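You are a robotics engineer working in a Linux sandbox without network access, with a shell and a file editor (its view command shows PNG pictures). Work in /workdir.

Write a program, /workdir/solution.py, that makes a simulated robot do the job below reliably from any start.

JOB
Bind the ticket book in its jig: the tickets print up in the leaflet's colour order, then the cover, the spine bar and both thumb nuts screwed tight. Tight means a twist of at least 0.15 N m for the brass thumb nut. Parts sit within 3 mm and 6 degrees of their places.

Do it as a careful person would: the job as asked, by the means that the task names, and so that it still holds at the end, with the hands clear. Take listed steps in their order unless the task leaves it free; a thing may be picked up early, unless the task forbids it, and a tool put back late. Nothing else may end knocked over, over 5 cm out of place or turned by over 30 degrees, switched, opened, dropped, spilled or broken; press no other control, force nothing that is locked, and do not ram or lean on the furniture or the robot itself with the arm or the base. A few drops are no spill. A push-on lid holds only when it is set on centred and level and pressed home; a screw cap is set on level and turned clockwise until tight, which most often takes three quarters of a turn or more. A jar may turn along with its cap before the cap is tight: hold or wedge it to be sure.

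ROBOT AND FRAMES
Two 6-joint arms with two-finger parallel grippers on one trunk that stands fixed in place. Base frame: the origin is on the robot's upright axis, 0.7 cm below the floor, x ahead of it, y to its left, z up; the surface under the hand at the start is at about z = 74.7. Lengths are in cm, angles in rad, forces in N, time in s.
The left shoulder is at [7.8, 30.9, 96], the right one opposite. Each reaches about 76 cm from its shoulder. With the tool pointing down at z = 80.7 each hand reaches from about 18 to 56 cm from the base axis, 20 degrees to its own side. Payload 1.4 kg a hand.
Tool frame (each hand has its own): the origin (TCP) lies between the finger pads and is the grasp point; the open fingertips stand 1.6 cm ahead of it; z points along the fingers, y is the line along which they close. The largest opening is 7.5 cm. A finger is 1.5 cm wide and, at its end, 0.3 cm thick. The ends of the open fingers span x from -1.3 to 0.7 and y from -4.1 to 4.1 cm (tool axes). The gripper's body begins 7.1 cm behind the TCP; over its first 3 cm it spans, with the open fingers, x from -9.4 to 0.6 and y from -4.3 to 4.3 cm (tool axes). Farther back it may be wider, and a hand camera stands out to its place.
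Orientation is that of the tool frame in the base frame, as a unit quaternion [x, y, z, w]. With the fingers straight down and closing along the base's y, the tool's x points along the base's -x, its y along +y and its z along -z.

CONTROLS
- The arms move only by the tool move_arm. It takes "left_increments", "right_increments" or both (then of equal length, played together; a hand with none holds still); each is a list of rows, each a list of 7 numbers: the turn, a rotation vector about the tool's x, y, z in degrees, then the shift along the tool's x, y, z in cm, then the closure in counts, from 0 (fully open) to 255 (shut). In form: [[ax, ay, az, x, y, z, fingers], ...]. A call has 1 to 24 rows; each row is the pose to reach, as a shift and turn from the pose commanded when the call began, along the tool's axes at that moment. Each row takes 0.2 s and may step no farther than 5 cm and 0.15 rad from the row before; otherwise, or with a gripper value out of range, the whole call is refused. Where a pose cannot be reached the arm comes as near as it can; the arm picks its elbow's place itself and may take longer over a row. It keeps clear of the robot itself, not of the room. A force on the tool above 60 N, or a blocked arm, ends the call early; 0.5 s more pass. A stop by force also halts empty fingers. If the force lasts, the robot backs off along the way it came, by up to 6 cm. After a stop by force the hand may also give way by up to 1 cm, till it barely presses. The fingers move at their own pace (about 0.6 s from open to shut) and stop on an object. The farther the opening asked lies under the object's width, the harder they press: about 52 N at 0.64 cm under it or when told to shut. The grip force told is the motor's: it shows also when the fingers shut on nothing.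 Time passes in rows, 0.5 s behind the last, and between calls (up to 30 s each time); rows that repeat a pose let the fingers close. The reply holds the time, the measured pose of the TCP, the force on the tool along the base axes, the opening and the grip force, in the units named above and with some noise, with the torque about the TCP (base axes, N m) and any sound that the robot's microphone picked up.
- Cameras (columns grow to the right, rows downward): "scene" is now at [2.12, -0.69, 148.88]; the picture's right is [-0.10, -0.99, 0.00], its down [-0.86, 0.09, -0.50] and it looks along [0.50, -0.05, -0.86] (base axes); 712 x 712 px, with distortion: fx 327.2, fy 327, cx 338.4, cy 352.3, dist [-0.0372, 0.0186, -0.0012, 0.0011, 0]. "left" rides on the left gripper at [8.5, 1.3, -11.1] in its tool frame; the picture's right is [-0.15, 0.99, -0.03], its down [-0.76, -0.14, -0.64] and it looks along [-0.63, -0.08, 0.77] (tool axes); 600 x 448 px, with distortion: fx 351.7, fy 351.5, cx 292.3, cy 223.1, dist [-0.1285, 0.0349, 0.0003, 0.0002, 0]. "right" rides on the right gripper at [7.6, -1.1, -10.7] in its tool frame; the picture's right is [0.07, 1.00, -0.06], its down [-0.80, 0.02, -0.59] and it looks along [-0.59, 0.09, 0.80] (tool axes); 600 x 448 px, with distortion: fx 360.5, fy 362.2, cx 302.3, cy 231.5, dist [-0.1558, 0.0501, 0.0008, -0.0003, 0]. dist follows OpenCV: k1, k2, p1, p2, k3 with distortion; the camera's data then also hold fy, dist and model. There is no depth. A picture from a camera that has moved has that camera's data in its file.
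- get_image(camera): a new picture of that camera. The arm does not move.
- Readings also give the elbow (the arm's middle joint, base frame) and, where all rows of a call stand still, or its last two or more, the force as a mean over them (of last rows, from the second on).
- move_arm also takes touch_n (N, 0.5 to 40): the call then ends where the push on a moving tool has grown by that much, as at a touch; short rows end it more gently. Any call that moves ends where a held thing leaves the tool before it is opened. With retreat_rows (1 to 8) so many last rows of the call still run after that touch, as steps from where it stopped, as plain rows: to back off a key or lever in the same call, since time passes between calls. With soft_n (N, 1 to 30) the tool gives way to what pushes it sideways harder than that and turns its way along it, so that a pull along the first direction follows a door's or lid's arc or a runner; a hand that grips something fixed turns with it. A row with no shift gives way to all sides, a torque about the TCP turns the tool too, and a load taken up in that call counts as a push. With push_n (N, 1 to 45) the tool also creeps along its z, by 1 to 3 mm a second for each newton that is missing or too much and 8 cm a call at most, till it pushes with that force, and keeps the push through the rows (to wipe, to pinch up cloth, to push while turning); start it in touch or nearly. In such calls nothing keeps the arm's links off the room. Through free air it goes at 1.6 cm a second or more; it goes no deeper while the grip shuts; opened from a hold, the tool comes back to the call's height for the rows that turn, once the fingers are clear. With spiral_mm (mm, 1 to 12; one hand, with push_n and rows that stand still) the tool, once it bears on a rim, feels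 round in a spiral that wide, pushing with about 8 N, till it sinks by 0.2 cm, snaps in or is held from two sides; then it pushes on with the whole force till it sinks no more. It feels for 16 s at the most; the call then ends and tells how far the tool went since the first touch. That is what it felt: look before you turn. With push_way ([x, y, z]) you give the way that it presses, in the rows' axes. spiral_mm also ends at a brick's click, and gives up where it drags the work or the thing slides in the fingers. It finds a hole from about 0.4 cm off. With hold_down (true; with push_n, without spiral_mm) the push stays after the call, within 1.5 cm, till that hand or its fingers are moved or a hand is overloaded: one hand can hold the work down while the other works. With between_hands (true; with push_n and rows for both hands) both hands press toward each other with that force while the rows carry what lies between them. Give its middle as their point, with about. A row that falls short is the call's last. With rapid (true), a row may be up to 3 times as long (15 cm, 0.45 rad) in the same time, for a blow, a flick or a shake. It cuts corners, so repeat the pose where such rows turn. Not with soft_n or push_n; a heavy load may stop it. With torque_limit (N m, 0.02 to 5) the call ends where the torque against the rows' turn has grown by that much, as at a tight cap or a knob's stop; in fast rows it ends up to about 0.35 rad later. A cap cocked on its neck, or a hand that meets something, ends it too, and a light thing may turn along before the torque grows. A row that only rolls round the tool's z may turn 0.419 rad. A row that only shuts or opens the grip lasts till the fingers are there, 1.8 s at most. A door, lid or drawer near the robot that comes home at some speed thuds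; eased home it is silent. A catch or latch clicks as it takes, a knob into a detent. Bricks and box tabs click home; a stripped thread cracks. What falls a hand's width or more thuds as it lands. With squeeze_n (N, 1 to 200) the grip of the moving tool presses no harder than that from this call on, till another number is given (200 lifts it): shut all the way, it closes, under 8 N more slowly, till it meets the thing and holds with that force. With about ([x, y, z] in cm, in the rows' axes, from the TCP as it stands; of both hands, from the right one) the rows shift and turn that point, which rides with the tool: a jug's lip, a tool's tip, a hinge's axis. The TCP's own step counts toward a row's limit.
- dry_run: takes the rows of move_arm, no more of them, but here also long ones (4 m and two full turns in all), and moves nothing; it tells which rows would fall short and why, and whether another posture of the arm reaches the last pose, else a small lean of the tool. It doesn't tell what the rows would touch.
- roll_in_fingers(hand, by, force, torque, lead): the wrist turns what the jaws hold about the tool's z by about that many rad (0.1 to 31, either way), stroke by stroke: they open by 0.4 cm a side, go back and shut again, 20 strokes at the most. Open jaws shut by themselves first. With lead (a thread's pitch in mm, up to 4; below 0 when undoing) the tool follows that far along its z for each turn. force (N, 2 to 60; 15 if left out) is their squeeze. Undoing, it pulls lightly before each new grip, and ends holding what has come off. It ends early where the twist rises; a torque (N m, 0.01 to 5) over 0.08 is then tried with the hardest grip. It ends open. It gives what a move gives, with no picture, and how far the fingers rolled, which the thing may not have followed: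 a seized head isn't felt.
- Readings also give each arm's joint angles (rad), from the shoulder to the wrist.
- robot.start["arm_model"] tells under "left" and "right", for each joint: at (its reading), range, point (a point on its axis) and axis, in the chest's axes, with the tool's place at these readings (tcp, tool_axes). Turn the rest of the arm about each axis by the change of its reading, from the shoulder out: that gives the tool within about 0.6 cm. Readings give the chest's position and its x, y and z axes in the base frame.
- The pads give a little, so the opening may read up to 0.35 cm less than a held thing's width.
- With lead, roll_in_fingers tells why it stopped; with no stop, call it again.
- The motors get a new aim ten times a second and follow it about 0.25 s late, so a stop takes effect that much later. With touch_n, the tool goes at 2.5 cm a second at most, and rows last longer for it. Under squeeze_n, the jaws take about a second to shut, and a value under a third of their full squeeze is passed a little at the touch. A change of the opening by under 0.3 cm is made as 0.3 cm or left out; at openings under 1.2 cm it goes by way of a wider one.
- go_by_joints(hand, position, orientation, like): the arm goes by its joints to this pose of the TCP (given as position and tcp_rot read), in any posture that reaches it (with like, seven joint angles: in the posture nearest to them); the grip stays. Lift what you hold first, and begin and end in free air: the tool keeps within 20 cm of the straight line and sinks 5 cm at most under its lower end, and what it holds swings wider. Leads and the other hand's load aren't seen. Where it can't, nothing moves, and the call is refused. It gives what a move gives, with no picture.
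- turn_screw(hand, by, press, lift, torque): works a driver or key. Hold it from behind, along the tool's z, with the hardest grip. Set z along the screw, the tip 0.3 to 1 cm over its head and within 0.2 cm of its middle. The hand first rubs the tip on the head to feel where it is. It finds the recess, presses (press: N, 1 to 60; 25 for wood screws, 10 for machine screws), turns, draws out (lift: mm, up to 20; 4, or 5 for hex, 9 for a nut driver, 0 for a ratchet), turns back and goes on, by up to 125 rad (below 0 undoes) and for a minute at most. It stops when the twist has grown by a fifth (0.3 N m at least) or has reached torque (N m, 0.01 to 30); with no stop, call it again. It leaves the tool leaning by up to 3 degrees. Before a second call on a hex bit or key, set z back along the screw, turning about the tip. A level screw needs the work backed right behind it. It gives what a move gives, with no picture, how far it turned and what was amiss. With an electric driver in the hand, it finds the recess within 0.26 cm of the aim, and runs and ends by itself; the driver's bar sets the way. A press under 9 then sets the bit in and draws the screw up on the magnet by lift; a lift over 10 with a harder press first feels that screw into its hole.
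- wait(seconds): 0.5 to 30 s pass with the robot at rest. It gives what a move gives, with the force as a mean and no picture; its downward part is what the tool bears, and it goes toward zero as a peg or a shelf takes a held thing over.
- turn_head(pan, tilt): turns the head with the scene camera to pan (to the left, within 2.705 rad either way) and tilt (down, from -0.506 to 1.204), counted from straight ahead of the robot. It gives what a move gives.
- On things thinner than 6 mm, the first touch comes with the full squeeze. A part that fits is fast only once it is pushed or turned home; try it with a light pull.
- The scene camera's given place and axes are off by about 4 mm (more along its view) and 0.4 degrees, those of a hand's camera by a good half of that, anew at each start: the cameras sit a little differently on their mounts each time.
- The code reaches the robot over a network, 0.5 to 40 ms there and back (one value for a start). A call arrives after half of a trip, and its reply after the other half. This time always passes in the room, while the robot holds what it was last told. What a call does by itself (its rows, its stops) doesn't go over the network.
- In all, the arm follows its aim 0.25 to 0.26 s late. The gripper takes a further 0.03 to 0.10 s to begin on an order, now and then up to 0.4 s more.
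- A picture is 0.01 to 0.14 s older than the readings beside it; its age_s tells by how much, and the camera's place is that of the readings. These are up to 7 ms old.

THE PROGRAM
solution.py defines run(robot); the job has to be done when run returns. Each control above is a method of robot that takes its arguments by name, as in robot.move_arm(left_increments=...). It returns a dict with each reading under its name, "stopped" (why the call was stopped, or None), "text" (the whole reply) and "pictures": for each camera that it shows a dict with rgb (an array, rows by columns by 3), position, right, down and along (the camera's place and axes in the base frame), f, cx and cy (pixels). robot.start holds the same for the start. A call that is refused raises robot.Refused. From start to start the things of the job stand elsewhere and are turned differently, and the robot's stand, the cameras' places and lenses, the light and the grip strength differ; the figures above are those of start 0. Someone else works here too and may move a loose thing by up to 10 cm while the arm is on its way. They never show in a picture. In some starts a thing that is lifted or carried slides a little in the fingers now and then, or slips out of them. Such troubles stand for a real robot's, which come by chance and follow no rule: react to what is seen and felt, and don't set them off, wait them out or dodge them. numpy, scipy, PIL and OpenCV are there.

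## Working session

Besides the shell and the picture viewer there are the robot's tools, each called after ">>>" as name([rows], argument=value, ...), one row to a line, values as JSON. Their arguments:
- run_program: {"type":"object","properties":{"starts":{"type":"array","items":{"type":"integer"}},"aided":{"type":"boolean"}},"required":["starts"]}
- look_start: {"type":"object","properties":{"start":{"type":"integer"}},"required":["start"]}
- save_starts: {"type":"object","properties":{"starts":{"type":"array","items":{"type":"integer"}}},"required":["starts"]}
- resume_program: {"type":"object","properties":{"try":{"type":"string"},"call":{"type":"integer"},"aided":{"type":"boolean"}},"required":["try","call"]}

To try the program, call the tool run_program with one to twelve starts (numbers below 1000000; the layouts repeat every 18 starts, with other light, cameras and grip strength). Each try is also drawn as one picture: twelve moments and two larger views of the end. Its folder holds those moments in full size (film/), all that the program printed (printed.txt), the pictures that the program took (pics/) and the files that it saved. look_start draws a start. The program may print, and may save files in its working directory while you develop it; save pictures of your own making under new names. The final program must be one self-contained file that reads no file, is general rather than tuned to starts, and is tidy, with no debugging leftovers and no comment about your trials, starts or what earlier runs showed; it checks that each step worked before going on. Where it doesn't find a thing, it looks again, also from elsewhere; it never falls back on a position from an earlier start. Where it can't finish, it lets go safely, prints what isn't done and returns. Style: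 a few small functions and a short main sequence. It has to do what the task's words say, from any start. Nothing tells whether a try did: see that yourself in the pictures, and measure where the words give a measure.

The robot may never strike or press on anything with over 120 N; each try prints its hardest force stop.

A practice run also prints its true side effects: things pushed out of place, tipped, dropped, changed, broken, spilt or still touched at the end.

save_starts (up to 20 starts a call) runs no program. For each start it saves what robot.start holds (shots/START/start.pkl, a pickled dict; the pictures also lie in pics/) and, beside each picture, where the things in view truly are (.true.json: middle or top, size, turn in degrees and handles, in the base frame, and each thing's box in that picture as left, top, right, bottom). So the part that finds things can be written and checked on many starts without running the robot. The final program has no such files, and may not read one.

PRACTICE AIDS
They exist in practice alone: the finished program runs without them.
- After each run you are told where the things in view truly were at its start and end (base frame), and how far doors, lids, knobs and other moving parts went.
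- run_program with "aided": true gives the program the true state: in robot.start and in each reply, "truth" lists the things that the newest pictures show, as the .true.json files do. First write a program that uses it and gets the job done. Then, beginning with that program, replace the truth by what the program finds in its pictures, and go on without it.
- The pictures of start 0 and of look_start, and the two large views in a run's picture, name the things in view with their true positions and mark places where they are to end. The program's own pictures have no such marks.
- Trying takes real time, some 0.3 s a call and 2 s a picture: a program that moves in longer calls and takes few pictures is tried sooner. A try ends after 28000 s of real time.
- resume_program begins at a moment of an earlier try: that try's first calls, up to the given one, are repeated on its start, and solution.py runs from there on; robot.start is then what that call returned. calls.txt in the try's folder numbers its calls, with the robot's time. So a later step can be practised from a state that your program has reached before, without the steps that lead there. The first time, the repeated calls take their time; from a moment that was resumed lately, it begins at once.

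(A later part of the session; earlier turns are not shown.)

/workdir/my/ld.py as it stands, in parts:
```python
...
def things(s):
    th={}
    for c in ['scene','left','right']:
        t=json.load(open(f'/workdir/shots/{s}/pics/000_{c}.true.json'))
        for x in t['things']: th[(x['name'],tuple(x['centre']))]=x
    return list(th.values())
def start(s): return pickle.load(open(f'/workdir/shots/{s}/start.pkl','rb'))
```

View /workdir/my/a.png

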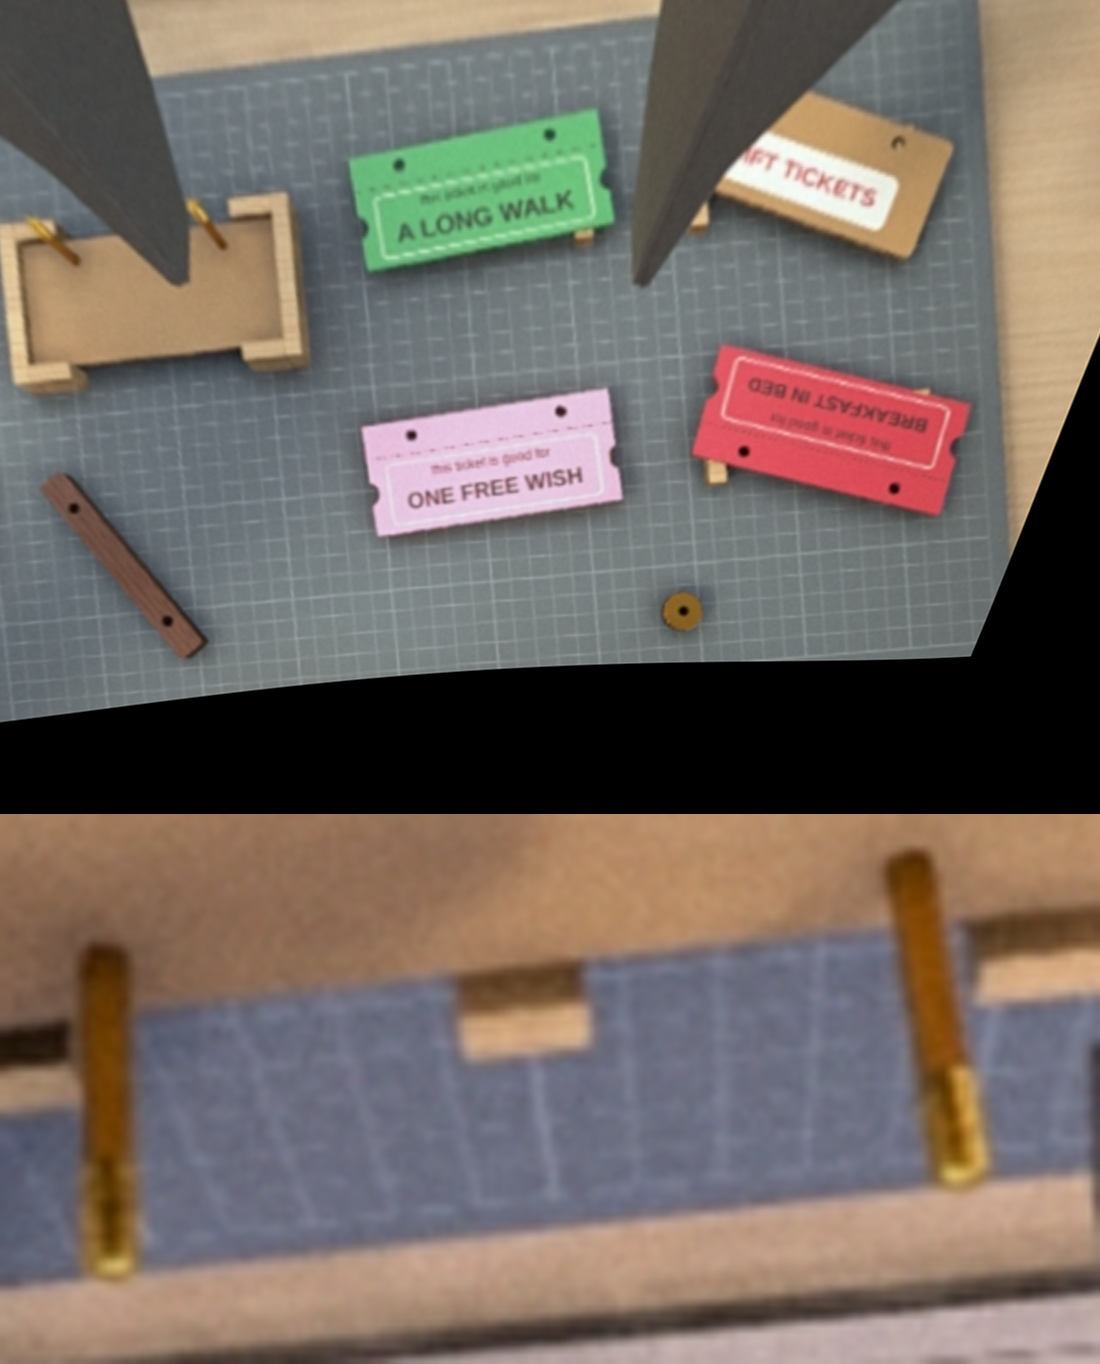

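```bash
cd /workdir; mkdir -p src; cat > src/10_camera.py <<'E'
import cv2
import numpy as np
from scipy.optimize import least_squares, linear_sum_assignment
from scipy.spatial.transform import Rotation as Rot


# ---------------------------------------------------------------- poses and pictures

def turn(axis, degrees):
    return Rot.from_euler(axis, degrees, degrees=True).as_matrix()


def frame(rotation=np.eye(3), origin=(0, 0, 0)):
    pose = np.eye(4)
    pose[:3, :3], pose[:3, 3] = rotation, origin
    return pose


def inverse(pose):
    return frame(pose[:3, :3].T, -pose[:3, :3].T @ pose[:3, 3])


def apply(pose, points):
    return np.asarray(points, float) @ pose[:3, :3].T + pose[:3, 3]


def nudged(pose, twist):
    """The pose shifted by twist[:3] and turned about its own origin by twist[3:]."""
    return frame(Rot.from_rotvec(twist[3:]).as_matrix() @ pose[:3, :3], pose[:3, 3] + twist[:3])


def twist_between(start, goal):
    return np.r_[goal[:3, 3] - start[:3, 3], Rot.from_matrix(goal[:3, :3] @ start[:3, :3].T).as_rotvec()]


def unit(vectors):
    return vectors / np.maximum(np.linalg.norm(vectors, axis=-1, keepdims=True), 1e-9)


def blur(image, sigma):
    return cv2.GaussianBlur(image, (0, 0), sigma)


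def sample(image, pixels):
    """Interpolated values of an image at an array of pixels."""
    x = np.clip(pixels[..., 0], 0, image.shape[1] - 1.001)
    y = np.clip(pixels[..., 1], 0, image.shape[0] - 1.001)
    col, row = x.astype(int), y.astype(int)
    a, b = (x - col, y - row) if image.ndim == 2 else ((x - col)[..., None], (y - row)[..., None])
    return ((image[row, col] * (1 - a) + image[row, col + 1] * a) * (1 - b)
            + (image[row + 1, col] * (1 - a) + image[row + 1, col + 1] * a) * b)


class View:
    """A picture with its lens; `read` is the camera's pose as told, `pose` the one to project with."""

    def __init__(self, picture):
        self.rgb = np.ascontiguousarray(picture["rgb"])
        self.log = np.log(self.rgb.astype(np.float32) + 8)
        self.lens = np.array([[picture["f"], 0, picture["cx"]],
                              [0, picture.get("fy", picture["f"]), picture["cy"]], [0, 0, 1.0]])
        self.dist = np.array(picture.get("dist", np.zeros(5)), float)
        axes = np.array([picture["right"], picture["down"], picture["along"]], float).T
        self.read = frame(Rot.from_matrix(axes).as_matrix(), picture["position"])
        self.pose = self.read
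        self.free = np.ones(self.rgb.shape[:2], bool)

    def project(self, points):
        local = apply(inverse(self.pose), points)
        x, y = np.moveaxis(np.clip(local[..., :2] / np.maximum(local[..., 2:], 1e-3), -3, 3), -1, 0)
        k1, k2, p1, p2, k3 = self.dist
        r = np.minimum(x * x + y * y, 3.0)
        k = 1 + r * (k1 + r * (k2 + r * k3))
        bent = np.stack([x * k + 2 * p1 * x * y + p2 * (r + 2 * x * x),
                         y * k + p1 * (r + 2 * y * y) + 2 * p2 * x * y], -1)
        return bent * self.lens.diagonal()[:2] + self.lens[:2, 2]

    def rays(self, pixels):
        """Unit rays through pixels, in the camera's own axes."""
        flat = cv2.undistortPointsIter(np.asarray(pixels, float).reshape(-1, 1, 2), self.lens, self.dist,
                                       None, None, (cv2.TERM_CRITERIA_COUNT, 12, 0))[:, 0]
        return unit(np.c_[flat, np.ones(len(flat))])

    def on_level(self, pixels, height):
        rays = self.rays(pixels) @ self.pose[:3, :3].T
        return self.pose[:3, 3] + rays * (height - self.pose[2, 3]) / np.minimum(rays[:, 2:], -1e-3)

    def sees(self, pixels, margin=2):
        rows, cols = self.free.shape
        inside = np.all((pixels >= margin) & (pixels <= [cols - 1 - margin, rows - 1 - margin]), -1)
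        return inside & self.free[np.clip(pixels[..., 1], 0, rows - 1).astype(int),
                                  np.clip(pixels[..., 0], 0, cols - 1).astype(int)]

    def from_above(self, image, centre, reach, step, height):
        """An image redrawn as a map of a level plane; also its points and which of them are seen."""
        axes = [c + np.arange(-round(r / step), round(r / step) + 1) * step for c, r in zip(centre, reach)]
        xs, ys = np.meshgrid(*axes, indexing="ij")
        points = np.stack([xs, ys, np.full_like(xs, height)], -1)
        pixels = self.project(points)
        return cv2.remap(image, pixels.astype(np.float32), None, cv2.INTER_LINEAR), points, self.sees(pixels)


def chroma(log_rgb):
    return log_rgb - log_rgb.mean(-1, keepdims=True)
E
cat > src/20_grid.py <<'E'


# ---------------------------------------------------------------- a hand camera's pose from the board's grid

def board_pixels(view):
    """Which pixels show the bare board, and the board's colour."""
    rows, cols = view.free.shape
    coarse = np.stack(np.meshgrid(np.arange(4, cols, 8), np.arange(4, rows, 8)), -1).reshape(-1, 2)
    spots = view.on_level(coarse, 0)
    coarse = coarse[np.all(abs(spots[:, :2]) < BOARD / 2, 1) & view.sees(coarse)]
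    if len(coarse) < 100:
        return np.zeros((rows, cols), bool), np.zeros(3)
    smooth = blur(view.log, 2.0)
    colours = smooth[coarse[:, 1], coarse[:, 0]]
    tints = chroma(colours)
    near = np.linalg.norm(tints[::5, None] - tints, axis=2) < 0.06
    colour = np.median(colours[near[near.sum(1).argmax()]], 0)
    bare = (np.linalg.norm(chroma(smooth - colour), axis=2) < 0.14) & view.free
    return cv2.erode(bare.astype(np.uint8), np.ones((5, 5))) > 0, colour


def line_points(view, bare):
    """Points on thin bright lines: their pixels, the lines' directions there and their strengths."""
    grey = blur(view.log.mean(2), 1.2)
    gx, gy = cv2.Sobel(grey, -1, 1, 0) / 8, cv2.Sobel(grey, -1, 0, 1) / 8
    xx, xy, yy = (cv2.Sobel(grey, -1, *order) / 4 for order in ((2, 0), (1, 1), (0, 2)))
    angle = 0.5 * np.arctan2(-2 * xy, yy - xx)
    bend = np.hypot((xx - yy) / 2, xy) - (xx + yy) / 2
    offset = (gx * np.cos(angle) + gy * np.sin(angle)) / np.maximum(bend, 1e-6)
    a, b, c = (blur(product * bare, 2.5) for product in (gx * gx - gy * gy, 2 * gx * gy, gx * gx + gy * gy))
    across = 0.5 * np.arctan2(b, a)
    good = bare & (abs(offset) < 0.55) & (np.hypot(a, b) > 0.45 * c) & (np.cos(2 * (angle - across)) > 0.8)
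    good[:4] = good[-4:] = good[:, :4] = good[:, -4:] = False
    row, col = np.nonzero(good & (bend > 2.0 * np.median(abs(bend[bare]))))
    angle, across = angle[row, col], across[row, col]
    pixels = np.c_[col, row] + offset[row, col, None] * np.c_[np.cos(angle), np.sin(angle)]
    return pixels, np.c_[-np.sin(across), np.cos(across)], bend[row, col]


def grid_rotation(rotation, normals):
    """Turns the camera till the lines run along the board's axes; tells which coordinate each line marks."""
    for width in (0.2, 0.15, 0.1, 0.1, 0.07, 0.07, 0.05, 0.05, 0.05):
        turned = normals @ rotation.T
        marks = abs(turned[:, :2]).argmax(1)
        along = np.eye(3)[1 - marks]
        error = (turned * along).sum(1)
        weight = 1 / (1 + (error / width) ** 2)
        step = np.linalg.lstsq(np.cross(turned, along) * weight[:, None], -error * weight, rcond=None)[0]
        rotation = Rot.from_rotvec(step).as_matrix() @ rotation
    return rotation, marks, abs(error) < 0.15


def grid_offsets(pose, rays, marks):
    """For each line point: its place on the board, its angle off the nearest line, that angle's gradient."""
    rays = rays @ pose[:3, :3].T
    spots = pose[:3, 3] - rays * pose[2, 3] / rays[:, 2:]
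    across, along = np.eye(3)[marks], np.eye(3)[1 - marks]
    to_line = spots + across * (np.round(spots) - spots) - pose[:3, 3]
    normals = unit(np.cross(to_line, along))
    gradient = np.c_[normals / np.linalg.norm(to_line, axis=1, keepdims=True), np.cross(rays, normals)]
    return spots, (normals * rays).sum(1), gradient


def grid_phase(pose, rays, marks):
    """The camera's height and its place within a cell, from the richest patch of lines."""
    rays = rays @ pose[:3, :3].T
    slopes = -rays[:, :2] / rays[:, 2:]
    near = np.linalg.norm(slopes[::25, None] - slopes, axis=2) * pose[2, 3] < 6
    richest = np.minimum(near @ (marks * 1.0), near @ (1.0 - marks)).argmax()
    heights = pose[2, 3] * np.linspace(0.8, 1.25, 180)
    waves = np.array([np.exp(2j * np.pi * np.outer(heights, slopes[near[richest] & (marks == k), k])).sum(1)
                      for k in (0, 1)])
    best = abs(waves).sum(0).argmax()
    place = -np.angle(waves[:, best]) / (2 * np.pi)
    place += np.round(pose[:2, 3] - place)
    distance = np.linalg.norm(slopes - slopes[25 * richest], axis=1) * heights[best]
    return frame(pose[:3, :3], [*place, heights[best]]), distance


def heavy_line_scores(spots, marks, strength):
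    """For each axis, how well each of the five possible shifts puts the heavy lines where they are printed."""
    scores = np.zeros((2, 5))
    for k in (0, 1):
        index, level = np.round(spots[marks == k, k]).astype(int), np.log(strength[marks == k])
        for shift in range(5):
            heavy = (index + shift - HEAVY_LINES[k]) % 5 == 0
            scores[k, shift] = (level[heavy] - level.mean()).sum() / (heavy.sum() + 20)
    return scores


def locate_on_grid(view, doubt):
    """Corrects view.pose, a guess good to about `doubt` cells, by the grid; tells whether that worked."""
    bare, view.board_colour = board_pixels(view)
    if bare.sum() < 5000:
        return False
    pixels, ways, strength = line_points(view, bare)
    if len(pixels) < 300:
        return False
    rays = view.rays(pixels)
    steep = rays @ view.pose[2, :3] < -0.5
    if steep.sum() < 300:
        return False
    normals = unit(np.cross(rays, view.rays(pixels + ways)))[steep]
    rotation, marks, aligned = grid_rotation(view.pose[:3, :3], normals)
    rays, marks, strength = rays[steep][aligned], marks[aligned], strength[steep][aligned]
    if min(marks.sum(), (1 - marks).sum()) < 60:
        return False
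    pose, distance = grid_phase(frame(rotation, view.pose[:3, 3]), rays, marks)
    for radius, width in ((6, 2), (6, 1.5), (8, 1.5), (11, 1.5), (15, 1.5), (20, 1), (40, 1), (40, 0.7), (40, 0.7)):
        spots, error, gradient = grid_offsets(pose, rays, marks)
        weight = (distance < radius) / (1 + (error * view.lens[0, 0] / width) ** 2)
        pose = nudged(pose, np.linalg.lstsq(gradient * weight[:, None], -error * weight, rcond=None)[0])
    hits = abs(error) * view.lens[0, 0] < 0.8
    view.debug = dict(n=len(hits), frac=hits.mean(), spots=spots, marks=marks, strength=strength, hits=hits)  # DEV
    if hits.mean() < 0.55 or min(marks[hits].sum(), (1 - marks[hits]).sum()) < 50:
        return False
    scores = heavy_line_scores(spots[hits], marks[hits], strength[hits])
    view.debug["scores"] = scores  # DEV
    shifts = np.arange(-3, 4)
    for k in (0, 1):
        cost = ((pose[k, 3] + shifts - view.pose[k, 3]) / doubt) ** 2 - 40 * scores[k, shifts % 5]
        pose[k, 3] += shifts[cost.argmin()]
    view.pose = pose
    return True
E
cat > my/t2.py <<'E'
import pickle,sys,time
sys.path.insert(0,'my'); from ld import *
exec(open('src/10_camera.py').read()); BOARD=np.array([32.,80]); HEAVY_LINES=(0,0); exec(open('src/20_grid.py').read())
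np.set_printoptions(precision=2,suppress=True,linewidth=200)
def board(s):
    th=things(s); b=[x for x in th if 'project' in x['name']]
    if not b: return None,None
    b=b[0]; sc=b['size'][0]/80
    return frame(turn('z',b['yaw']+90),[*b['centre'][:2],b['foot_top_z'][0]+sc]),sc
def loc(p,s,tag):
    B,sc=board(s)
    if B is None: return
    v=View(p); g=inverse(B)@v.read; g[:3,3]/=sc; v.pose=g.copy(); v.debug=None
    v.free[330:]=False
    t=time.time(); ok=locate_on_grid(v,1e-2); t=time.time()-t
    d=v.debug; tw=twist_between(g,v.pose)
    print(tag,ok,f'{t:.2f}',g[:3,3],tw[:3],np.degrees(tw[3:]),d and (d['n'],round(d['frac'],2)),d and d.get('scores',np.zeros(1)).ravel())
    return v
if __name__=='__main__':
  for tag,c,r in pickle.load(open('runs/004_start0/log.pkl','rb')):
    if c!='scene': loc(r['pictures'][c],0,c)
  for s in range(12):
    for c in('left','right'): loc(start(s)['pictures'][c],s,f'{s} {c}')
E
python3 my/t2.py
```

```text
right True 0.12 [ 6.6  -8.   27.16] [-0.2   0.49 -0.63] [ 1.28  3.36 -3.81] (3282, np.float64(0.97)) [-0.21  0.18 -0.18 -0.25 -0.29 -0.3  -0.26 -0.23 -0.25  0.21]
right True 0.15 [ 6.43 -7.84 19.62] [-0.18  0.37 -0.59] [ 1.27  3.44 -3.64] (5065, np.float64(0.99)) [ 0.24 -0.16 -0.2  -0.23 -0.19 -0.18 -0.16 -0.18 -0.2   0.31]
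left True 0.10 [ 1.41 34.5  21.66] [ 0.23 -0.25 -0.23] [-0.6  -1.59  2.07] (3911, np.float64(0.96)) [-0.13 -0.16 -0.19 -0.15  0.2   0.27 -0.18 -0.29 -0.2  -0.2 ]
right True 0.11 [-20.49 -25.16  16.74] [ 0.18 -0.15  0.2 ] [ 3.14  1.36 -3.35] (4907, np.float64(0.97)) [ 0.23 -0.24 -0.27 -0.22 -0.13  0.37 -0.19 -0.18 -0.22 -0.2 ]
right True 0.12 [-20.51 -25.07  16.71] [ 0.18 -0.21  0.21] [ 3.15  1.27 -3.43] (5163, np.float64(0.96)) [ 0.25 -0.31 -0.25 -0.19 -0.13 -0.18 -0.2  -0.2  -0.2   0.37]
left True 0.07 [-11.45   1.34  13.05] [-0.08  0.36 -0.24] [-1.6  -1.06  1.6 ] (2680, np.float64(0.98)) [-0.09 -0.17 -0.26 -0.23  0.28 -0.18 -0.14 -0.19 -0.23  0.34]
0 left True 0.04 [-19.43  57.2   35.75] [-0.01  0.03  0.6 ] [-20.78  -7.36  -2.48] (923, np.float64(0.63)) [ 0.13 -0.19  0.04 -0.16 -0.12 -0.08 -0.01 -0.01  0.11 -0.13]
0 right False 0.09 [-14.5  -16.24  35.18] [0. 0. 0.] [0. 0. 0.] (3595, np.float64(0.5)) [0.]
1 left True 0.07 [-19.03  21.61  36.74] [ 0.94  0.12 -0.38] [ 0.27 -3.49  2.47] (2822, np.float64(0.97)) [ 0.12 -0.22 -0.38 -0.19 -0.32 -0.39 -0.12 -0.13 -0.28  0.11]
1 right True 0.11 [-13.47 -10.19  33.73] [-0.47  0.17 -0.24] [ 2.55 -1.84 -0.61] (3867, np.float64(0.96)) [-0.23 -0.15  0.14 -0.18 -0.25  0.13 -0.27 -0.23 -0.29 -0.27]
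2 left True 0.04 [-30.95  37.41  34.58] [ 0.15 -0.15  0.08] [-0.96  0.43  0.72] (1265, np.float64(0.97)) [-0.06 -0.06  0.06 -0.1  -0.13 -0.15  0.13 -0.25 -0.13 -0.01]
2 right True 0.06 [-23.76 -29.04  39.9 ] [ 0.05  2.79 -0.14] [-0.67  0.21  1.79] (2206, np.float64(0.96)) [-0.26 -0.3   0.15 -0.32 -0.32 -0.12 -0.18 -0.16 -0.24  0.07]
3 left True 0.04 [-38.7   45.03  34.52] [-0.25 -1.97 -0.38] [-1.76  1.31 -1.11] (1181, np.float64(0.98)) [-0.2  -0.08  0.15 -0.15 -0.36  0.24 -0.17 -0.07 -0.1  -0.15]
3 right True 0.05 [-31.5  -20.08  39.01] [-0.72  0.94 -6.06] [  3.04 -14.33   1.61] (1090, np.float64(0.63)) [ 0.05 -0.05 -0.15 -0.13 -0.04  0.07 -0.03 -0.06 -0.09 -0.04]
4 left True 0.04 [-28.61  50.81  33.44] [ 3.2  -0.28 -3.21] [-16.69   3.66  -8.07] (708, np.float64(0.59)) [-0.11 -0.19 -0.2   0.13 -0.1  -0.05 -0.02  0.05 -0.1   0.03]
4 right True 0.09 [-15.31 -12.67  33.47] [-0.33  0.28  0.28] [2.69 0.36 2.85] (3048, np.float64(0.97)) [-0.35 -0.3  -0.21  0.18 -0.23 -0.2  -0.26 -0.23 -0.29  0.07]
5 left False 0.05 [-20.03  51.29  33.57] [0. 0. 0.] [0. 0. 0.] (1024, np.float64(0.54)) [0.]
5 right True 0.11 [-12.75 -21.15  34.04] [0.27 0.33 0.59] [-1.16  0.86 -0.47] (3505, np.float64(0.98)) [-0.11 -0.12 -0.11 -0.01  0.08  0.18 -0.25 -0.24 -0.24 -0.3 ]
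7 left True 0.06 [-20.7   21.68  37.4 ] [ 0.14 -1.9  -7.26] [-1.57  1.8  -3.88] (2198, np.float64(0.63)) [-0.06 -0.21 -0.03 -0.11  0.06  0.06 -0.2   0.17  0.15 -0.03]
7 right True 0.04 [-28.87 -53.87  34.1 ] [ 0.38  0.42 -0.37] [ 0.28 -1.36 -4.26] (637, np.float64(0.98)) [-0.26 -0.03 -0.14  0.11 -0.04 -0.27  0.17 -0.16 -0.2  -0.18]
8 left True 0.08 [-15.51  20.82  34.29] [ 1.7  -0.26 -0.11] [-0.62  0.08 -2.55] (2519, np.float64(0.92)) [ 0.12 -0.22 -0.09 -0.24 -0.23 -0.03 -0.14 -0.08  0.05 -0.26]
8 right True 0.04 [-27.84 -46.85  38.34] [ 0.43  1.44 -0.64] [-0.81 -5.33 -1.04] (912, np.float64(0.96)) [-0.26 -0.12  0.12 -0.13 -0.2   0.13 -0.12 -0.06 -0.1  -0.22]
9 left True 0.15 [-19.21  12.78  34.9 ] [-0.21 -0.23 -0.3 ] [ 2.46 -0.4   0.57] (3469, np.float64(0.98)) [-0.24 -0.24  0.13 -0.21 -0.3  -0.25 -0.25 -0.25  0.19 -0.43]
9 right True 0.09 [-21.46 -19.89  38.78] [ 0.6  -0.27 -0.14] [ 0.3  -1.42 -2.97] (3282, np.float64(0.98)) [-0.07  0.09  0.01 -0.13 -0.09 -0.3  -0.29  0.3  -0.3  -0.3 ]
10 left True 0.06 [-16.96  34.18  35.43] [ 0.15  0.27 -0.48] [-1.21  1.    2.67] (2010, np.float64(0.91)) [-0.18 -0.14  0.13 -0.13 -0.21 -0.13 -0.12  0.19 -0.27 -0.2 ]
10 right False 0.04 [-23.6  -50.48  35.29] [0. 0. 0.] [0. 0. 0.] (898, np.float64(0.51)) [0.]
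11 left True 0.04 [-31.66  48.38  33.72] [-0.36  0.26  2.04] [-6.32  9.03 -4.93] (1217, np.float64(0.66)) [-0.09 -0.04 -0.12  0.07  0.03  0.04 -0.14 -0.11 -0.01  0.06]
11 right True 0.06 [-29.51 -25.    36.45] [1.54 0.   0.09] [0.4  0.89 0.41] (1931, np.float64(0.97)) [-0.33  0.07 -0.29 -0.38 -0.28 -0.24 -0.28 -0.27  0.15 -0.23]
```

```bash
cd /workdir; sed -i 's/hits.mean() < 0.55/hits.mean() < 0.85/' src/20_grid.py; sed -i 's/locate_on_grid(v,1e-2)/locate_on_grid(v,2)/' my/t2.py; cat > my/t3.py <<'E'
import sys; sys.path.insert(0,'my')
from t2 import *
log=pickle.load(open('runs/004_start0/log.pkl','rb'))
V=[loc(r['pictures'][c],0,c) for tag,c,r in log if c!='scene']
def show(v,c,r,z,k=50):
    im,P,ok=v.from_above(v.rgb,c,r,1/k,z); im=np.ascontiguousarray(im[::-1,::-1])
    for i in range(int(np.ceil(c[0]-r[0])),int(c[0]+r[0])+1):
        for j in range(int(np.ceil(c[1]-r[1])),int(c[1]+r[1])+1):
            q=(int((c[1]+r[1]-j)*k),int((c[0]+r[0]-i)*k)); cv2.circle(im,q,1,(255,0,0),-1)
            if i%5==0 and j%5==0: cv2.putText(im,f'{i},{j}',q,0,.45,(255,255,0))
    return im
a=np.vstack([np.hstack([show(V[1],(7,0),(10,8),0),show(V[3],(-10,-30),(10,8),0)]),np.hstack([show(V[1],(5,0),(5,8),1.1),show(V[5],(5,0),(5,8),1.1)])])
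cv2.imwrite('my/a.png',a[...,::-1])
E
python3 my/t3.py
```

```text
right True 0.11 [ 6.6  -8.   27.16] [-0.2  -1.51 -0.63] [ 1.28  3.36 -3.81] (3282, np.float64(0.97)) [-0.21  0.18 -0.18 -0.25 -0.29 -0.3  -0.26 -0.23 -0.25  0.21]
right True 0.14 [ 6.43 -7.84 19.62] [-0.18 -1.63 -0.59] [ 1.27  3.44 -3.64] (5065, np.float64(0.99)) [ 0.24 -0.16 -0.2  -0.23 -0.19 -0.18 -0.16 -0.18 -0.2   0.31]
left True 0.10 [ 1.41 34.5  21.66] [-0.77 -0.25 -0.23] [-0.6  -1.59  2.07] (3911, np.float64(0.96)) [-0.13 -0.16 -0.19 -0.15  0.2   0.27 -0.18 -0.29 -0.2  -0.2 ]
right True 0.11 [-20.49 -25.16  16.74] [ 0.18 -0.15  0.2 ] [ 3.14  1.36 -3.35] (4907, np.float64(0.97)) [ 0.23 -0.24 -0.27 -0.22 -0.13  0.37 -0.19 -0.18 -0.22 -0.2 ]
right True 0.11 [-20.51 -25.07  16.71] [ 0.18 -0.21  0.21] [ 3.15  1.27 -3.43] (5163, np.float64(0.96)) [ 0.25 -0.31 -0.25 -0.19 -0.13 -0.18 -0.2  -0.2  -0.2   0.37]
left True 0.08 [-11.45   1.34  13.05] [-0.08 -0.64 -0.24] [-1.6  -1.06  1.6 ] (2680, np.float64(0.98)) [-0.09 -0.17 -0.26 -0.23  0.28 -0.18 -0.14 -0.19 -0.23  0.34]
```

View /workdir/my/a.png

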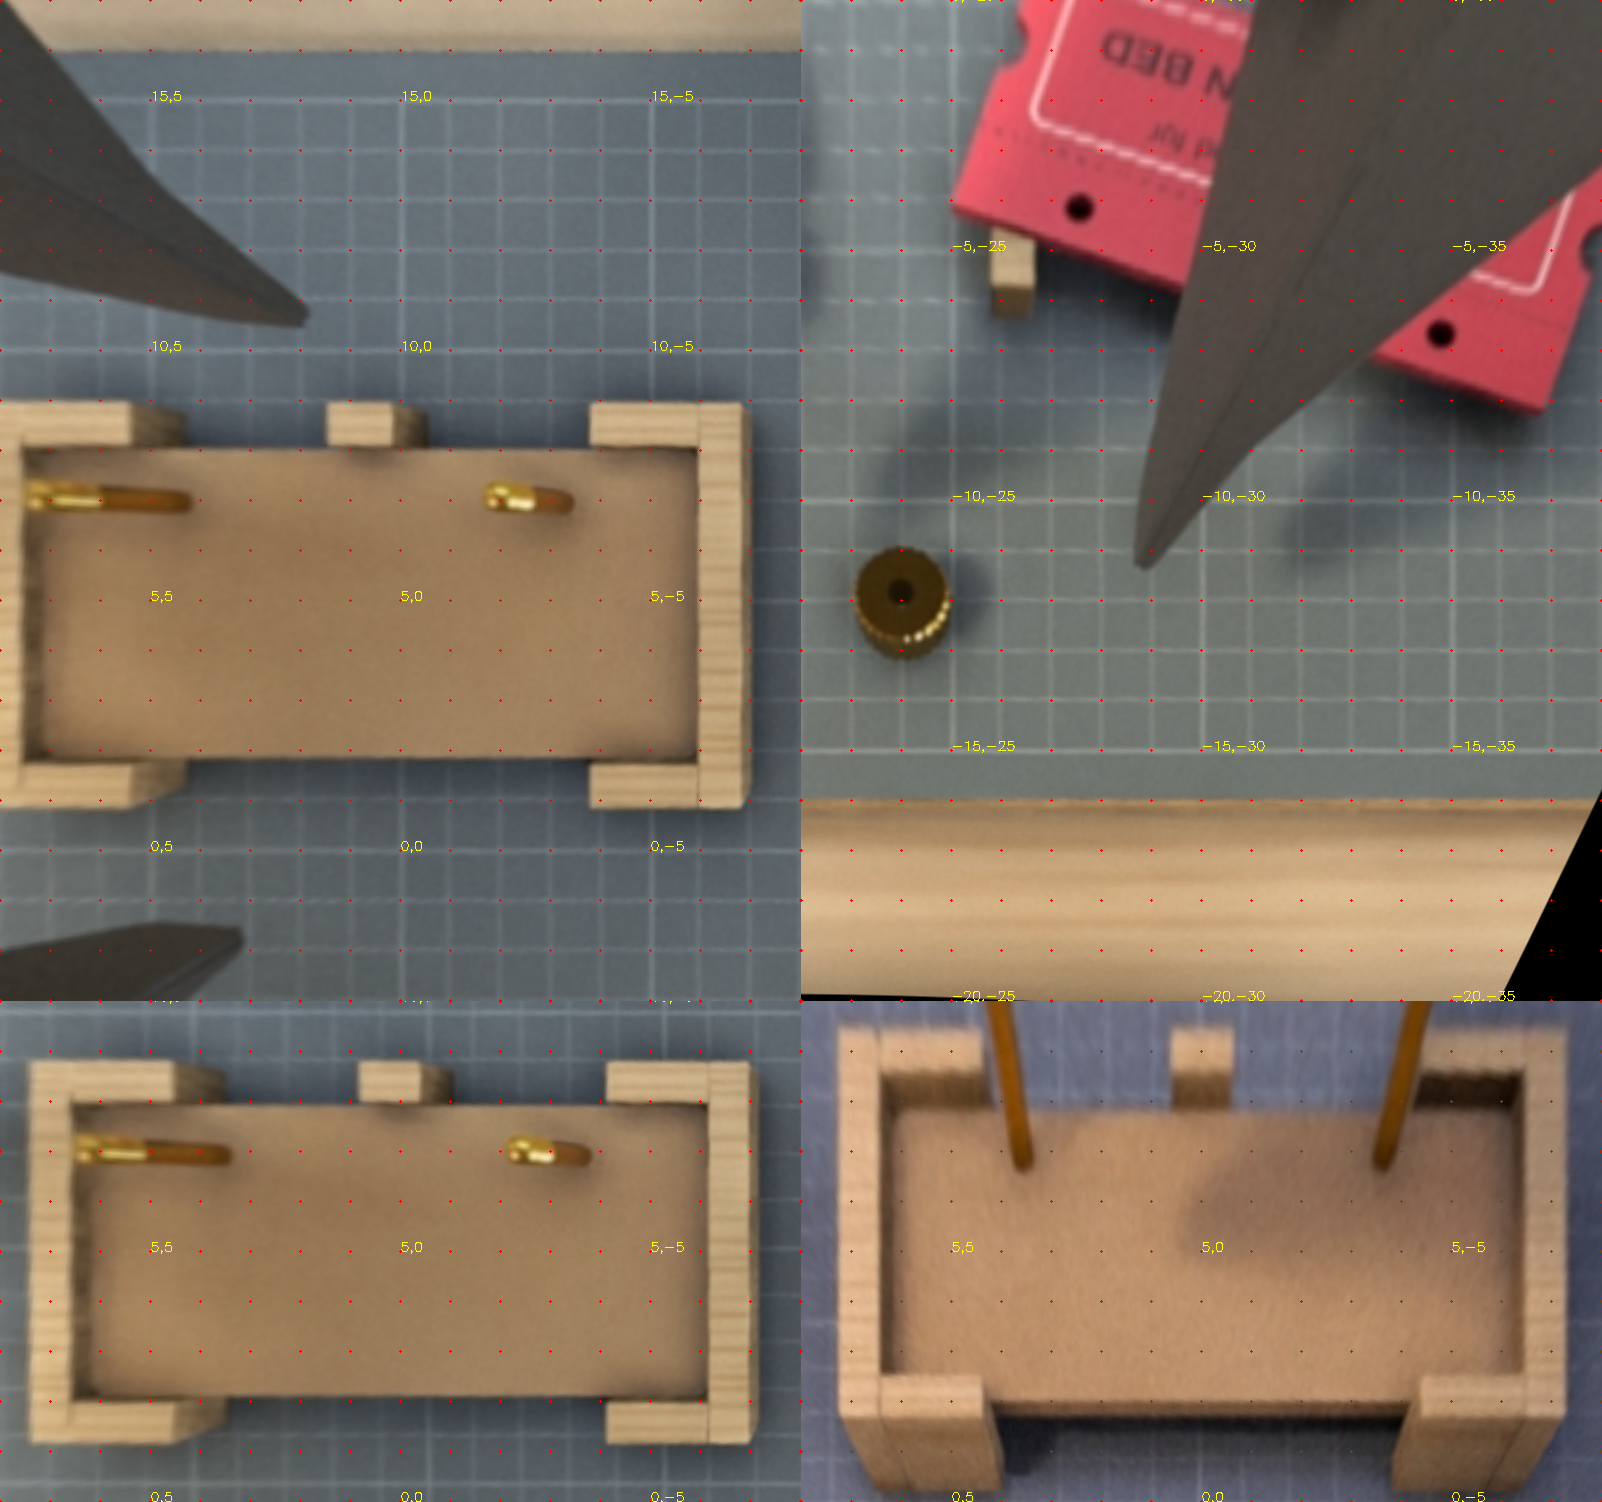

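```bash
cd /workdir; cat > src/30_kin.py <<'E'


# ---------------------------------------------------------------- the arms' geometry

def forward(side, q, with_jacobian=False):
    """The tool's pose for the joint angles q: swing, shoulder, elbow, wrist pitch, wrist yaw, roll."""
    rotation, point, columns = np.eye(3), ARM_BASE * [1, side, 1], []
    for angle, axis, link in zip(q, (2, 1, 1, 1, 0, 2), ARM_LINKS):
        columns.append((point, rotation[:, axis]))
        rotation = rotation @ cv2.Rodrigues(np.eye(3)[axis] * angle)[0]
        point = point + rotation @ link
    pose = frame(rotation @ DOWN, point)
    if not with_jacobian:
        return pose
    points, axes = np.array(columns).transpose(1, 0, 2)
    return pose, np.c_[np.cross(axes, point - points), axes].T


def backward(side, pose):
    """Joint angles for a tool pose, and how many cm of reach are left there."""
    rotation = pose[:3, :3] @ DOWN
    wrist = pose[:3, 3] - rotation @ ARM_LINKS[5] - ARM_BASE * [1, side, 1]
    swing = np.arctan2(wrist[1], wrist[0])
    rest = cv2.Rodrigues(np.array([0, 0, -swing]))[0] @ rotation
    pitch, yaw, roll = np.arctan2(rest[0, 2], rest[2, 2]), -np.arcsin(rest[1, 2]), np.arctan2(*rest[1, :2])
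    out = np.hypot(*wrist[:2]) - ARM_LINKS[0, 0] - ARM_LINKS[3, 2] * np.sin(pitch)
    up = wrist[2] - ARM_LINKS[3, 2] * np.cos(pitch)
    upper, fore, span = ARM_LINKS[1, 2], np.linalg.norm(ARM_LINKS[2]), np.hypot(out, up)
    bend = np.arccos(np.clip((span ** 2 - upper ** 2 - fore ** 2) / (2 * upper * fore), -1, 1))
    shoulder = np.arctan2(out, up) - np.arctan2(fore * np.sin(bend), upper + fore * np.cos(bend))
    elbow = bend - np.arctan2(ARM_LINKS[2, 0], ARM_LINKS[2, 2])
    return np.array([swing, shoulder, elbow, pitch - shoulder - elbow, yaw, roll]), upper + fore - span


def read_joints(reply, hand, side):
    """The joint readings, sharpened by the finer readings of the tool's pose."""
    told = reply[hand + "_joint angles"]
    q = (np.delete(told, 2) - np.array([0, 0, 1, 1, 1, 0]) * np.pi / 2) * [-side, 1, 1, 1, side, side]
    pose, jacobian = forward(side, q, True)
    read = frame(Rot.from_quat(reply[hand + "_tcp_rot"]).as_matrix(), reply[hand + "_position"])
    weight = np.array([0.06, 0.06, 0.06, 0.8, 0.8, 0.8])
    system = np.r_[jacobian * weight[:, None], np.eye(6)]
    return q + np.linalg.lstsq(system, np.r_[twist_between(pose, read) * weight, np.zeros(6)], rcond=None)[0]
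E
cat > my/const0.py <<'E'
BOARD=np.array([32.,80]); HEAVY_LINES=(0,0)
DOWN = np.diag([-1.0, 1.0, -1.0])
ARM_BASE = np.array([6.0, 30.0, 96.0])
ARM_LINKS = np.array([[2, 0, 0], [0, 0, 26.4], [24.5, 0, 6], [0, 0, -7.4], [0, 0, 0], [-4.4, 0, -16.63]])
np.set_printoptions(precision=2,suppress=True,linewidth=200)
E
cat > my/base1.py <<'E'
import pickle,time
class A:
    def __init__(s, robot, hand, log):
        s.r=robot; s.h=hand; s.side=1 if hand=='left' else -1; s.log=log; s.g=0
        s.take(robot.start,None); s.cmd=forward(s.side,s.q)
    def take(s,rep,tag):
        s.rep=rep; s.q=read_joints(rep,s.h,s.side)
        if rep['stopped']: print('STOP',rep['stopped'])
        if tag is not None: s.log.append(dict(tag=tag,hand=s.h,cmd=backward(s.side,s.cmd)[0],q=s.q,F=rep[s.h+'_contact_force'],T=rep[s.h+'_torque'],t=rep['time'],w=rep[s.h+'_grip_width']))
    def sync(s,pose):
        s.cmd=pose
        s.take(s.r.go_by_joints(hand=s.h,position=pose[:3,3].tolist(),orientation=Rot.from_matrix(pose[:3,:3]).as_quat().tolist()),'sync')
    def play(s,poses,tag='',**k):
        for i in range(0,len(poses),24):
            rows=[]
            for p in poses[i:i+24]:
                d=inverse(s.cmd)@p
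                rows.append([*map(float,np.degrees(Rot.from_matrix(d[:3,:3]).as_rotvec())),*map(float,d[:3,3]),s.g])
            rep=s.r.move_arm(**{s.h+'_increments':rows},**k); s.cmd=p
        s.take(rep,tag)
    def joints(s,qs,tag='',**k): s.play([forward(s.side,q) for q in qs],tag,**k)
    def line(s,pose,tag='line',hold=0,**k):
        tw=twist_between(s.cmd,pose); n=int(max(np.linalg.norm(tw[:3])/4,np.linalg.norm(tw[3:])/.14))+1
        s.play([nudged(s.cmd,tw*i/n) for i in range(1,n+1)]+[pose]*hold,tag,**k)
    def pic(s):
        r=s.r.get_image(camera=s.h); s.log[-1]['pic']=r['pictures'][s.h]; s.log[-1]['truth']=r.get('truth'); return View(r['pictures'][s.h])
E
cat src/10_camera.py my/const0.py src/20_grid.py src/30_kin.py my/base1.py > solution.py; cat >> solution.py <<'E'
def run(robot):
    log=[]; a=A(robot,'right',log)
    P=frame(turn('z',90)@DOWN,[43.2,-7.4,83])
    a.sync(P); print(a.rep['text'][-300:])
    print(robot.dry_run(right_increments=[[0,0,0,0,0,1,0],[0,0,0,0,-40,1,0]]))
    q0=backward(-1,P)[0]; st=np.array([1,-1,-1,2,2,4])*.001
    k=0
    for n,sg in ((20,1),(40,-1),(40,1),(20,-1)):
        for i in range(n):
            k+=sg; a.joints([q0+k*st],'ramp')
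            if k%4==0: a.pic()
    for i in range(3):
        a.take(robot.wait(seconds=2),'wait')
    a.pic()
    pickle.dump(log,open('log.pkl','wb'))
E
```

```text
(no output)
```

>>> run_program(starts=[0])

```text
start 0: the program ran to its end; ended at 102 s after 156 calls; force stops 0; side effects: none; picture: runs/005_start0/film.png
truly, at the start (base frame, cm): red gift ticket middle [34.9, -36.6, 76.4], turned 72.0 degrees; orange gift ticket middle [44.8, 21.0, 76.4], turned 87.0 degrees; yellow gift ticket middle [44.7, 7.4, 76.4], turned 78.0 degrees; green gift ticket middle [46.4, -22.2, 76.4], turned -84.0 degrees; blue gift ticket middle [33.7, 20.9, 76.4], turned -103.0 degrees; purple gift ticket middle [34.5, 7.6, 76.4], turned -100.0 degrees; pink gift ticket middle [34.6, -21.9, 76.4], turned -86.0 degrees; ticket book cover middle [46.4, -36.2, 76.4], turned -114.0 degrees; spine bar middle [31.4, -4.8, 76.0], turned 36.0 degrees; brass thumb nut middle [27.6, -29.9, 76.1], turned 155.0 degrees; brass thumb nut middle [25.7, 14.0, 76.1], turned 69.0 degrees; grey project board middle [38.6, -7.5, 75.8], turned -89.0 degrees; ticket book back middle [43.2, -7.4, 77.9], turned -89.0 degrees; pack of backing boards middle [51.1, 63.6, 75.5], turned -11.0 degrees; ticket book leaflet middle [67.4, -7.3, 87.9], turned -91.0 degrees
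truly, at the end (base frame, cm): orange gift ticket middle [44.8, 21.0, 76.4], turned 87.0 degrees; yellow gift ticket middle [44.7, 7.4, 76.4], turned 78.0 degrees; green gift ticket middle [46.4, -22.2, 76.4], turned -84.0 degrees; blue gift ticket middle [33.7, 20.9, 76.4], turned -103.0 degrees; purple gift ticket middle [34.5, 7.6, 76.4], turned -100.0 degrees; pink gift ticket middle [34.6, -21.9, 76.4], turned -86.0 degrees; spine bar middle [31.4, -4.8, 76.0], turned 36.0 degrees; brass thumb nut middle [27.6, -29.9, 76.1], turned 155.0 degrees; brass thumb nut middle [25.7, 14.0, 76.1], turned 69.0 degrees; ticket book back middle [43.2, -7.4, 77.9], turned -89.0 degrees; grey project board middle [38.6, -7.5, 75.8], turned -89.0 degrees; ticket book leaflet middle [67.4, -7.3, 87.9], turned -91.0 degrees; pack of backing boards middle [51.1, 63.6, 75.5], turned -11.0 degrees
]
right_grip_width: 7.49
right_gripper_force: 0.0
right_joint angles: [0.634, 0.826, 0.0, 1.272, 1.08, 1.562, -0.841]
right_elbow: [23.18, -17.31, 113.91]
chest position: [-0.01, 0.0, 96.01]
chest axes: [[1.0, 0.0001, 0.0], [-0.0001, 1.0, -0.0001], [0.0, 0.0001, 1.0]]
head pan, tilt: [-0.101, 1.042]
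{'stopped': None, 'text': "right hand would fall short: row 2 (row 2: the arm can't take that pose from this posture; short by 32.0 cm and 0.0 rad; no clear posture reaches the last pose from here)", 'right hand would fall short': "row 2 (row 2: the arm can't take that pose from this posture; short by 32.0 cm and 0.0 rad; no clear posture reaches the last pose from here)", 'pictures': {}}
```

```bash
cd /workdir; python3 -c "import matplotlib" ; cat > my/plot.py <<'E'
import cv2,numpy as np
COL=[(200,0,0),(0,0,220),(0,150,0),(0,140,255),(160,0,160),(0,0,0),(150,150,0)]
def panel(series,title='',w=520,h=300,line=True):
    im=np.full((h,w,3),255,np.uint8)
    X=np.concatenate([s[0] for s in series]);Y=np.concatenate([s[1] for s in series])
    x0,x1,y0,y1=X.min(),X.max()+1e-9,Y.min(),Y.max()+1e-9
    f=lambda x,y:(int(45+(x-x0)/(x1-x0)*(w-55)),int(h-20-(y-y0)/(y1-y0)*(h-40)))
    def ticks(a,b):
        s=10**np.floor(np.log10((b-a)/2.5)); s*= 1 if (b-a)/s<8 else 2 if (b-a)/s<16 else 5
        return np.arange(np.ceil(a/s),np.floor(b/s)+1)*s
    for t in ticks(y0,y1): cv2.line(im,f(x0,t),f(x1,t),(220,220,220)); cv2.putText(im,f'{t:.4g}',(0,f(x0,t)[1]+4),0,.38,(0,0,0))
    for t in ticks(x0,x1): cv2.line(im,f(t,y0),f(t,y1),(220,220,220)); cv2.putText(im,f'{t:.4g}',(f(t,y0)[0]-8,h-5),0,.38,(0,0,0))
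    for (x,y),c in zip(series,COL*5):
        P=[f(a,b) for a,b in zip(x,y)]
        for p in P: cv2.circle(im,p,2,c,-1)
        if line: cv2.polylines(im,[np.array(P)],False,c)
    cv2.putText(im,title,(50,13),0,.5,(0,0,0)); return im
def grid(ps,cols,out='/workdir/my/a.png'):
    ps=list(ps)
    while len(ps)%cols: ps.append(np.zeros_like(ps[0]))
    cv2.imwrite(out,np.vstack([np.hstack(ps[i:i+cols]) for i in range(0,len(ps),cols)]))
E
cat > my/t4.py <<'E'
import sys; sys.path.insert(0,'my')
from t2 import *; from plot import *
exec(open('my/const0.py').read());exec(open('src/30_kin.py').read())
L=pickle.load(open('runs/005_start0/log.pkl','rb'))
c=np.array([l['cmd'] for l in L]);q=np.array([l['q'] for l in L])
ps=[panel([((c[:,j]-c[0,j])*1e3,(q[:,j]-c[0,j])*1e3)],f'j{j} q vs cmd') for j in range(6)]
B,sc=board(0); D=[];Q=[]
for l in L:
    if 'pic' in l:
        v=View(l['pic']); g=inverse(B)@v.read; g[:3,3]/=sc; v.pose=g; v.free[330:]=False
        assert locate_on_grid(v,2)
        p=v.pose.copy(); p[:3,3]*=sc; T,J=forward(-1,l['q'],True)
        if not D: C=inverse(T)@v.read
        D.append(backward(-1,B@p@inverse(C))[0]); Q.append(l['q'])
D=np.array(D);Q=np.array(Q)
ps+=[panel([((Q[:,j]-Q[0,j])*1e3,(D[:,j]-Q[:,j])*1e3)],f'j{j} true-q vs q') for j in range(6)]
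grid(ps,3)
tau=np.array([forward(-1,l['q'],True)[1].T@np.r_[np.array(l['F'])/100,l['T']] for l in L])
for j in range(6): print(j,np.polyfit(c[:,j]-q[:,j],-tau[:,j],1),tau[:,j].min(),tau[:,j].max())
E
python3 my/t4.py
```

```text
0 [32.56  0.05] -0.7342917379034397 0.6361833049655157
1 [33.47 -0.32] -1.0945500074403929 1.741034894201598
2 [54.54 -0.13] -1.3782635605715492 2.915381723797391
3 [-5.19 -0.3 ] -1.090280397139947 1.966950835962062
4 [5.44 0.  ] -0.2442626360625356 0.26531349301565066
5 [5.31 0.04] -0.3259456536618085 0.2404259056064623Traceback (most recent call last):
  File "<string>", line 1, in <module>
    import matplotlib
ModuleNotFoundError: No module named 'matplotlib'
```

View /workdir/my/a.png

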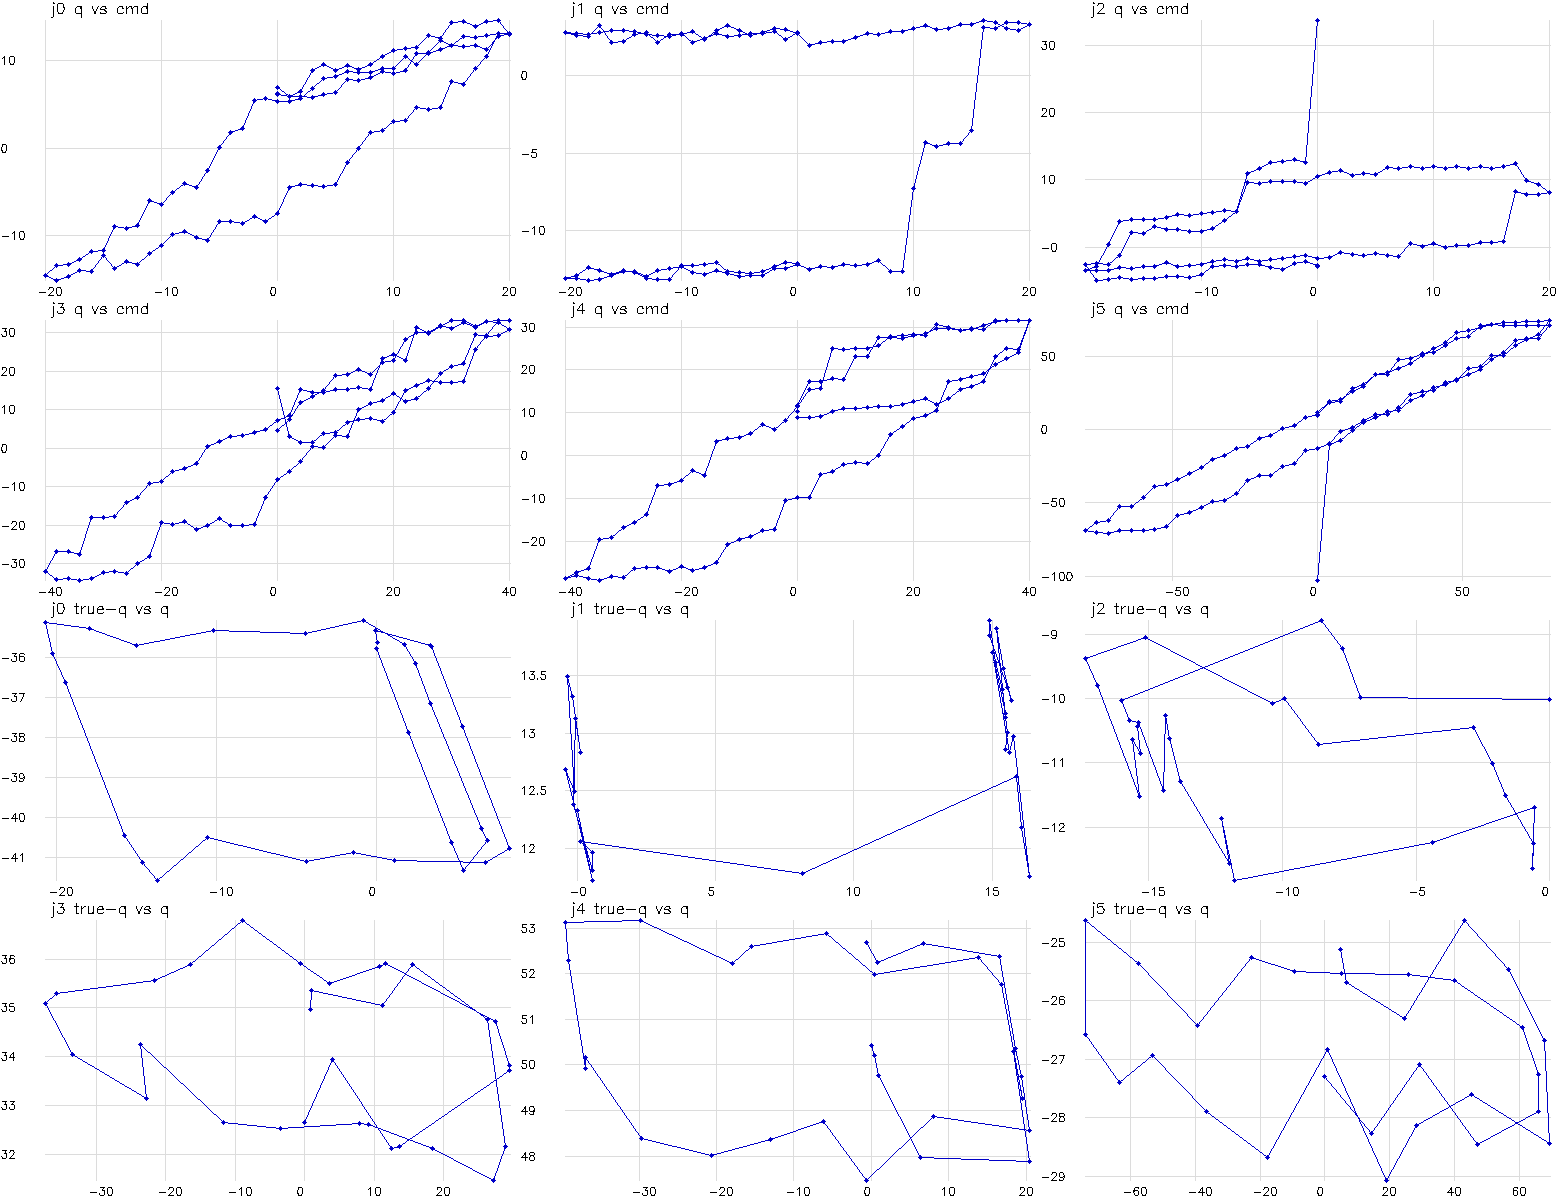

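```bash
cd /workdir; cat src/10_camera.py my/const0.py src/20_grid.py src/30_kin.py my/base1.py > solution.py; cat >> solution.py <<'E'
def run(robot):
    log=[]; a=A(robot,'right',log)
    P=frame(turn('z',90)@DOWN,[43.2,-7.4,83])
    a.sync(P); a.play([P]*3)
    q0=backward(-1,P)[0]
    for j,st in ((3,.002),(4,.002),(1,.002)):
        k=0; base=a.q.copy()
        for n,sg in ((20,1),(25,-1)):
            for i in range(n):
                k+=sg; a.joints([base+k*st*np.eye(6)[j]]*2,f'ramp{j}')
    rng=np.random.default_rng(0)
    for mode,n in (('fast',3),('slow',10)):
      for i in range(8):
        d=rng.uniform(-.2,.2,6)*[1,1,1,0,0,.05]; G=nudged(P,d)
        up=lambda z: nudged(G,np.array([0,0,z,0,0,0.]))
        a.play([up(1.5),up(3),up(3)]+[up(3-3*k/n) for k in range(1,n+1)]+[G]*2,mode); a.pic()
    pickle.dump(log,open('log.pkl','wb'))
E
```

```text
(no output)
```

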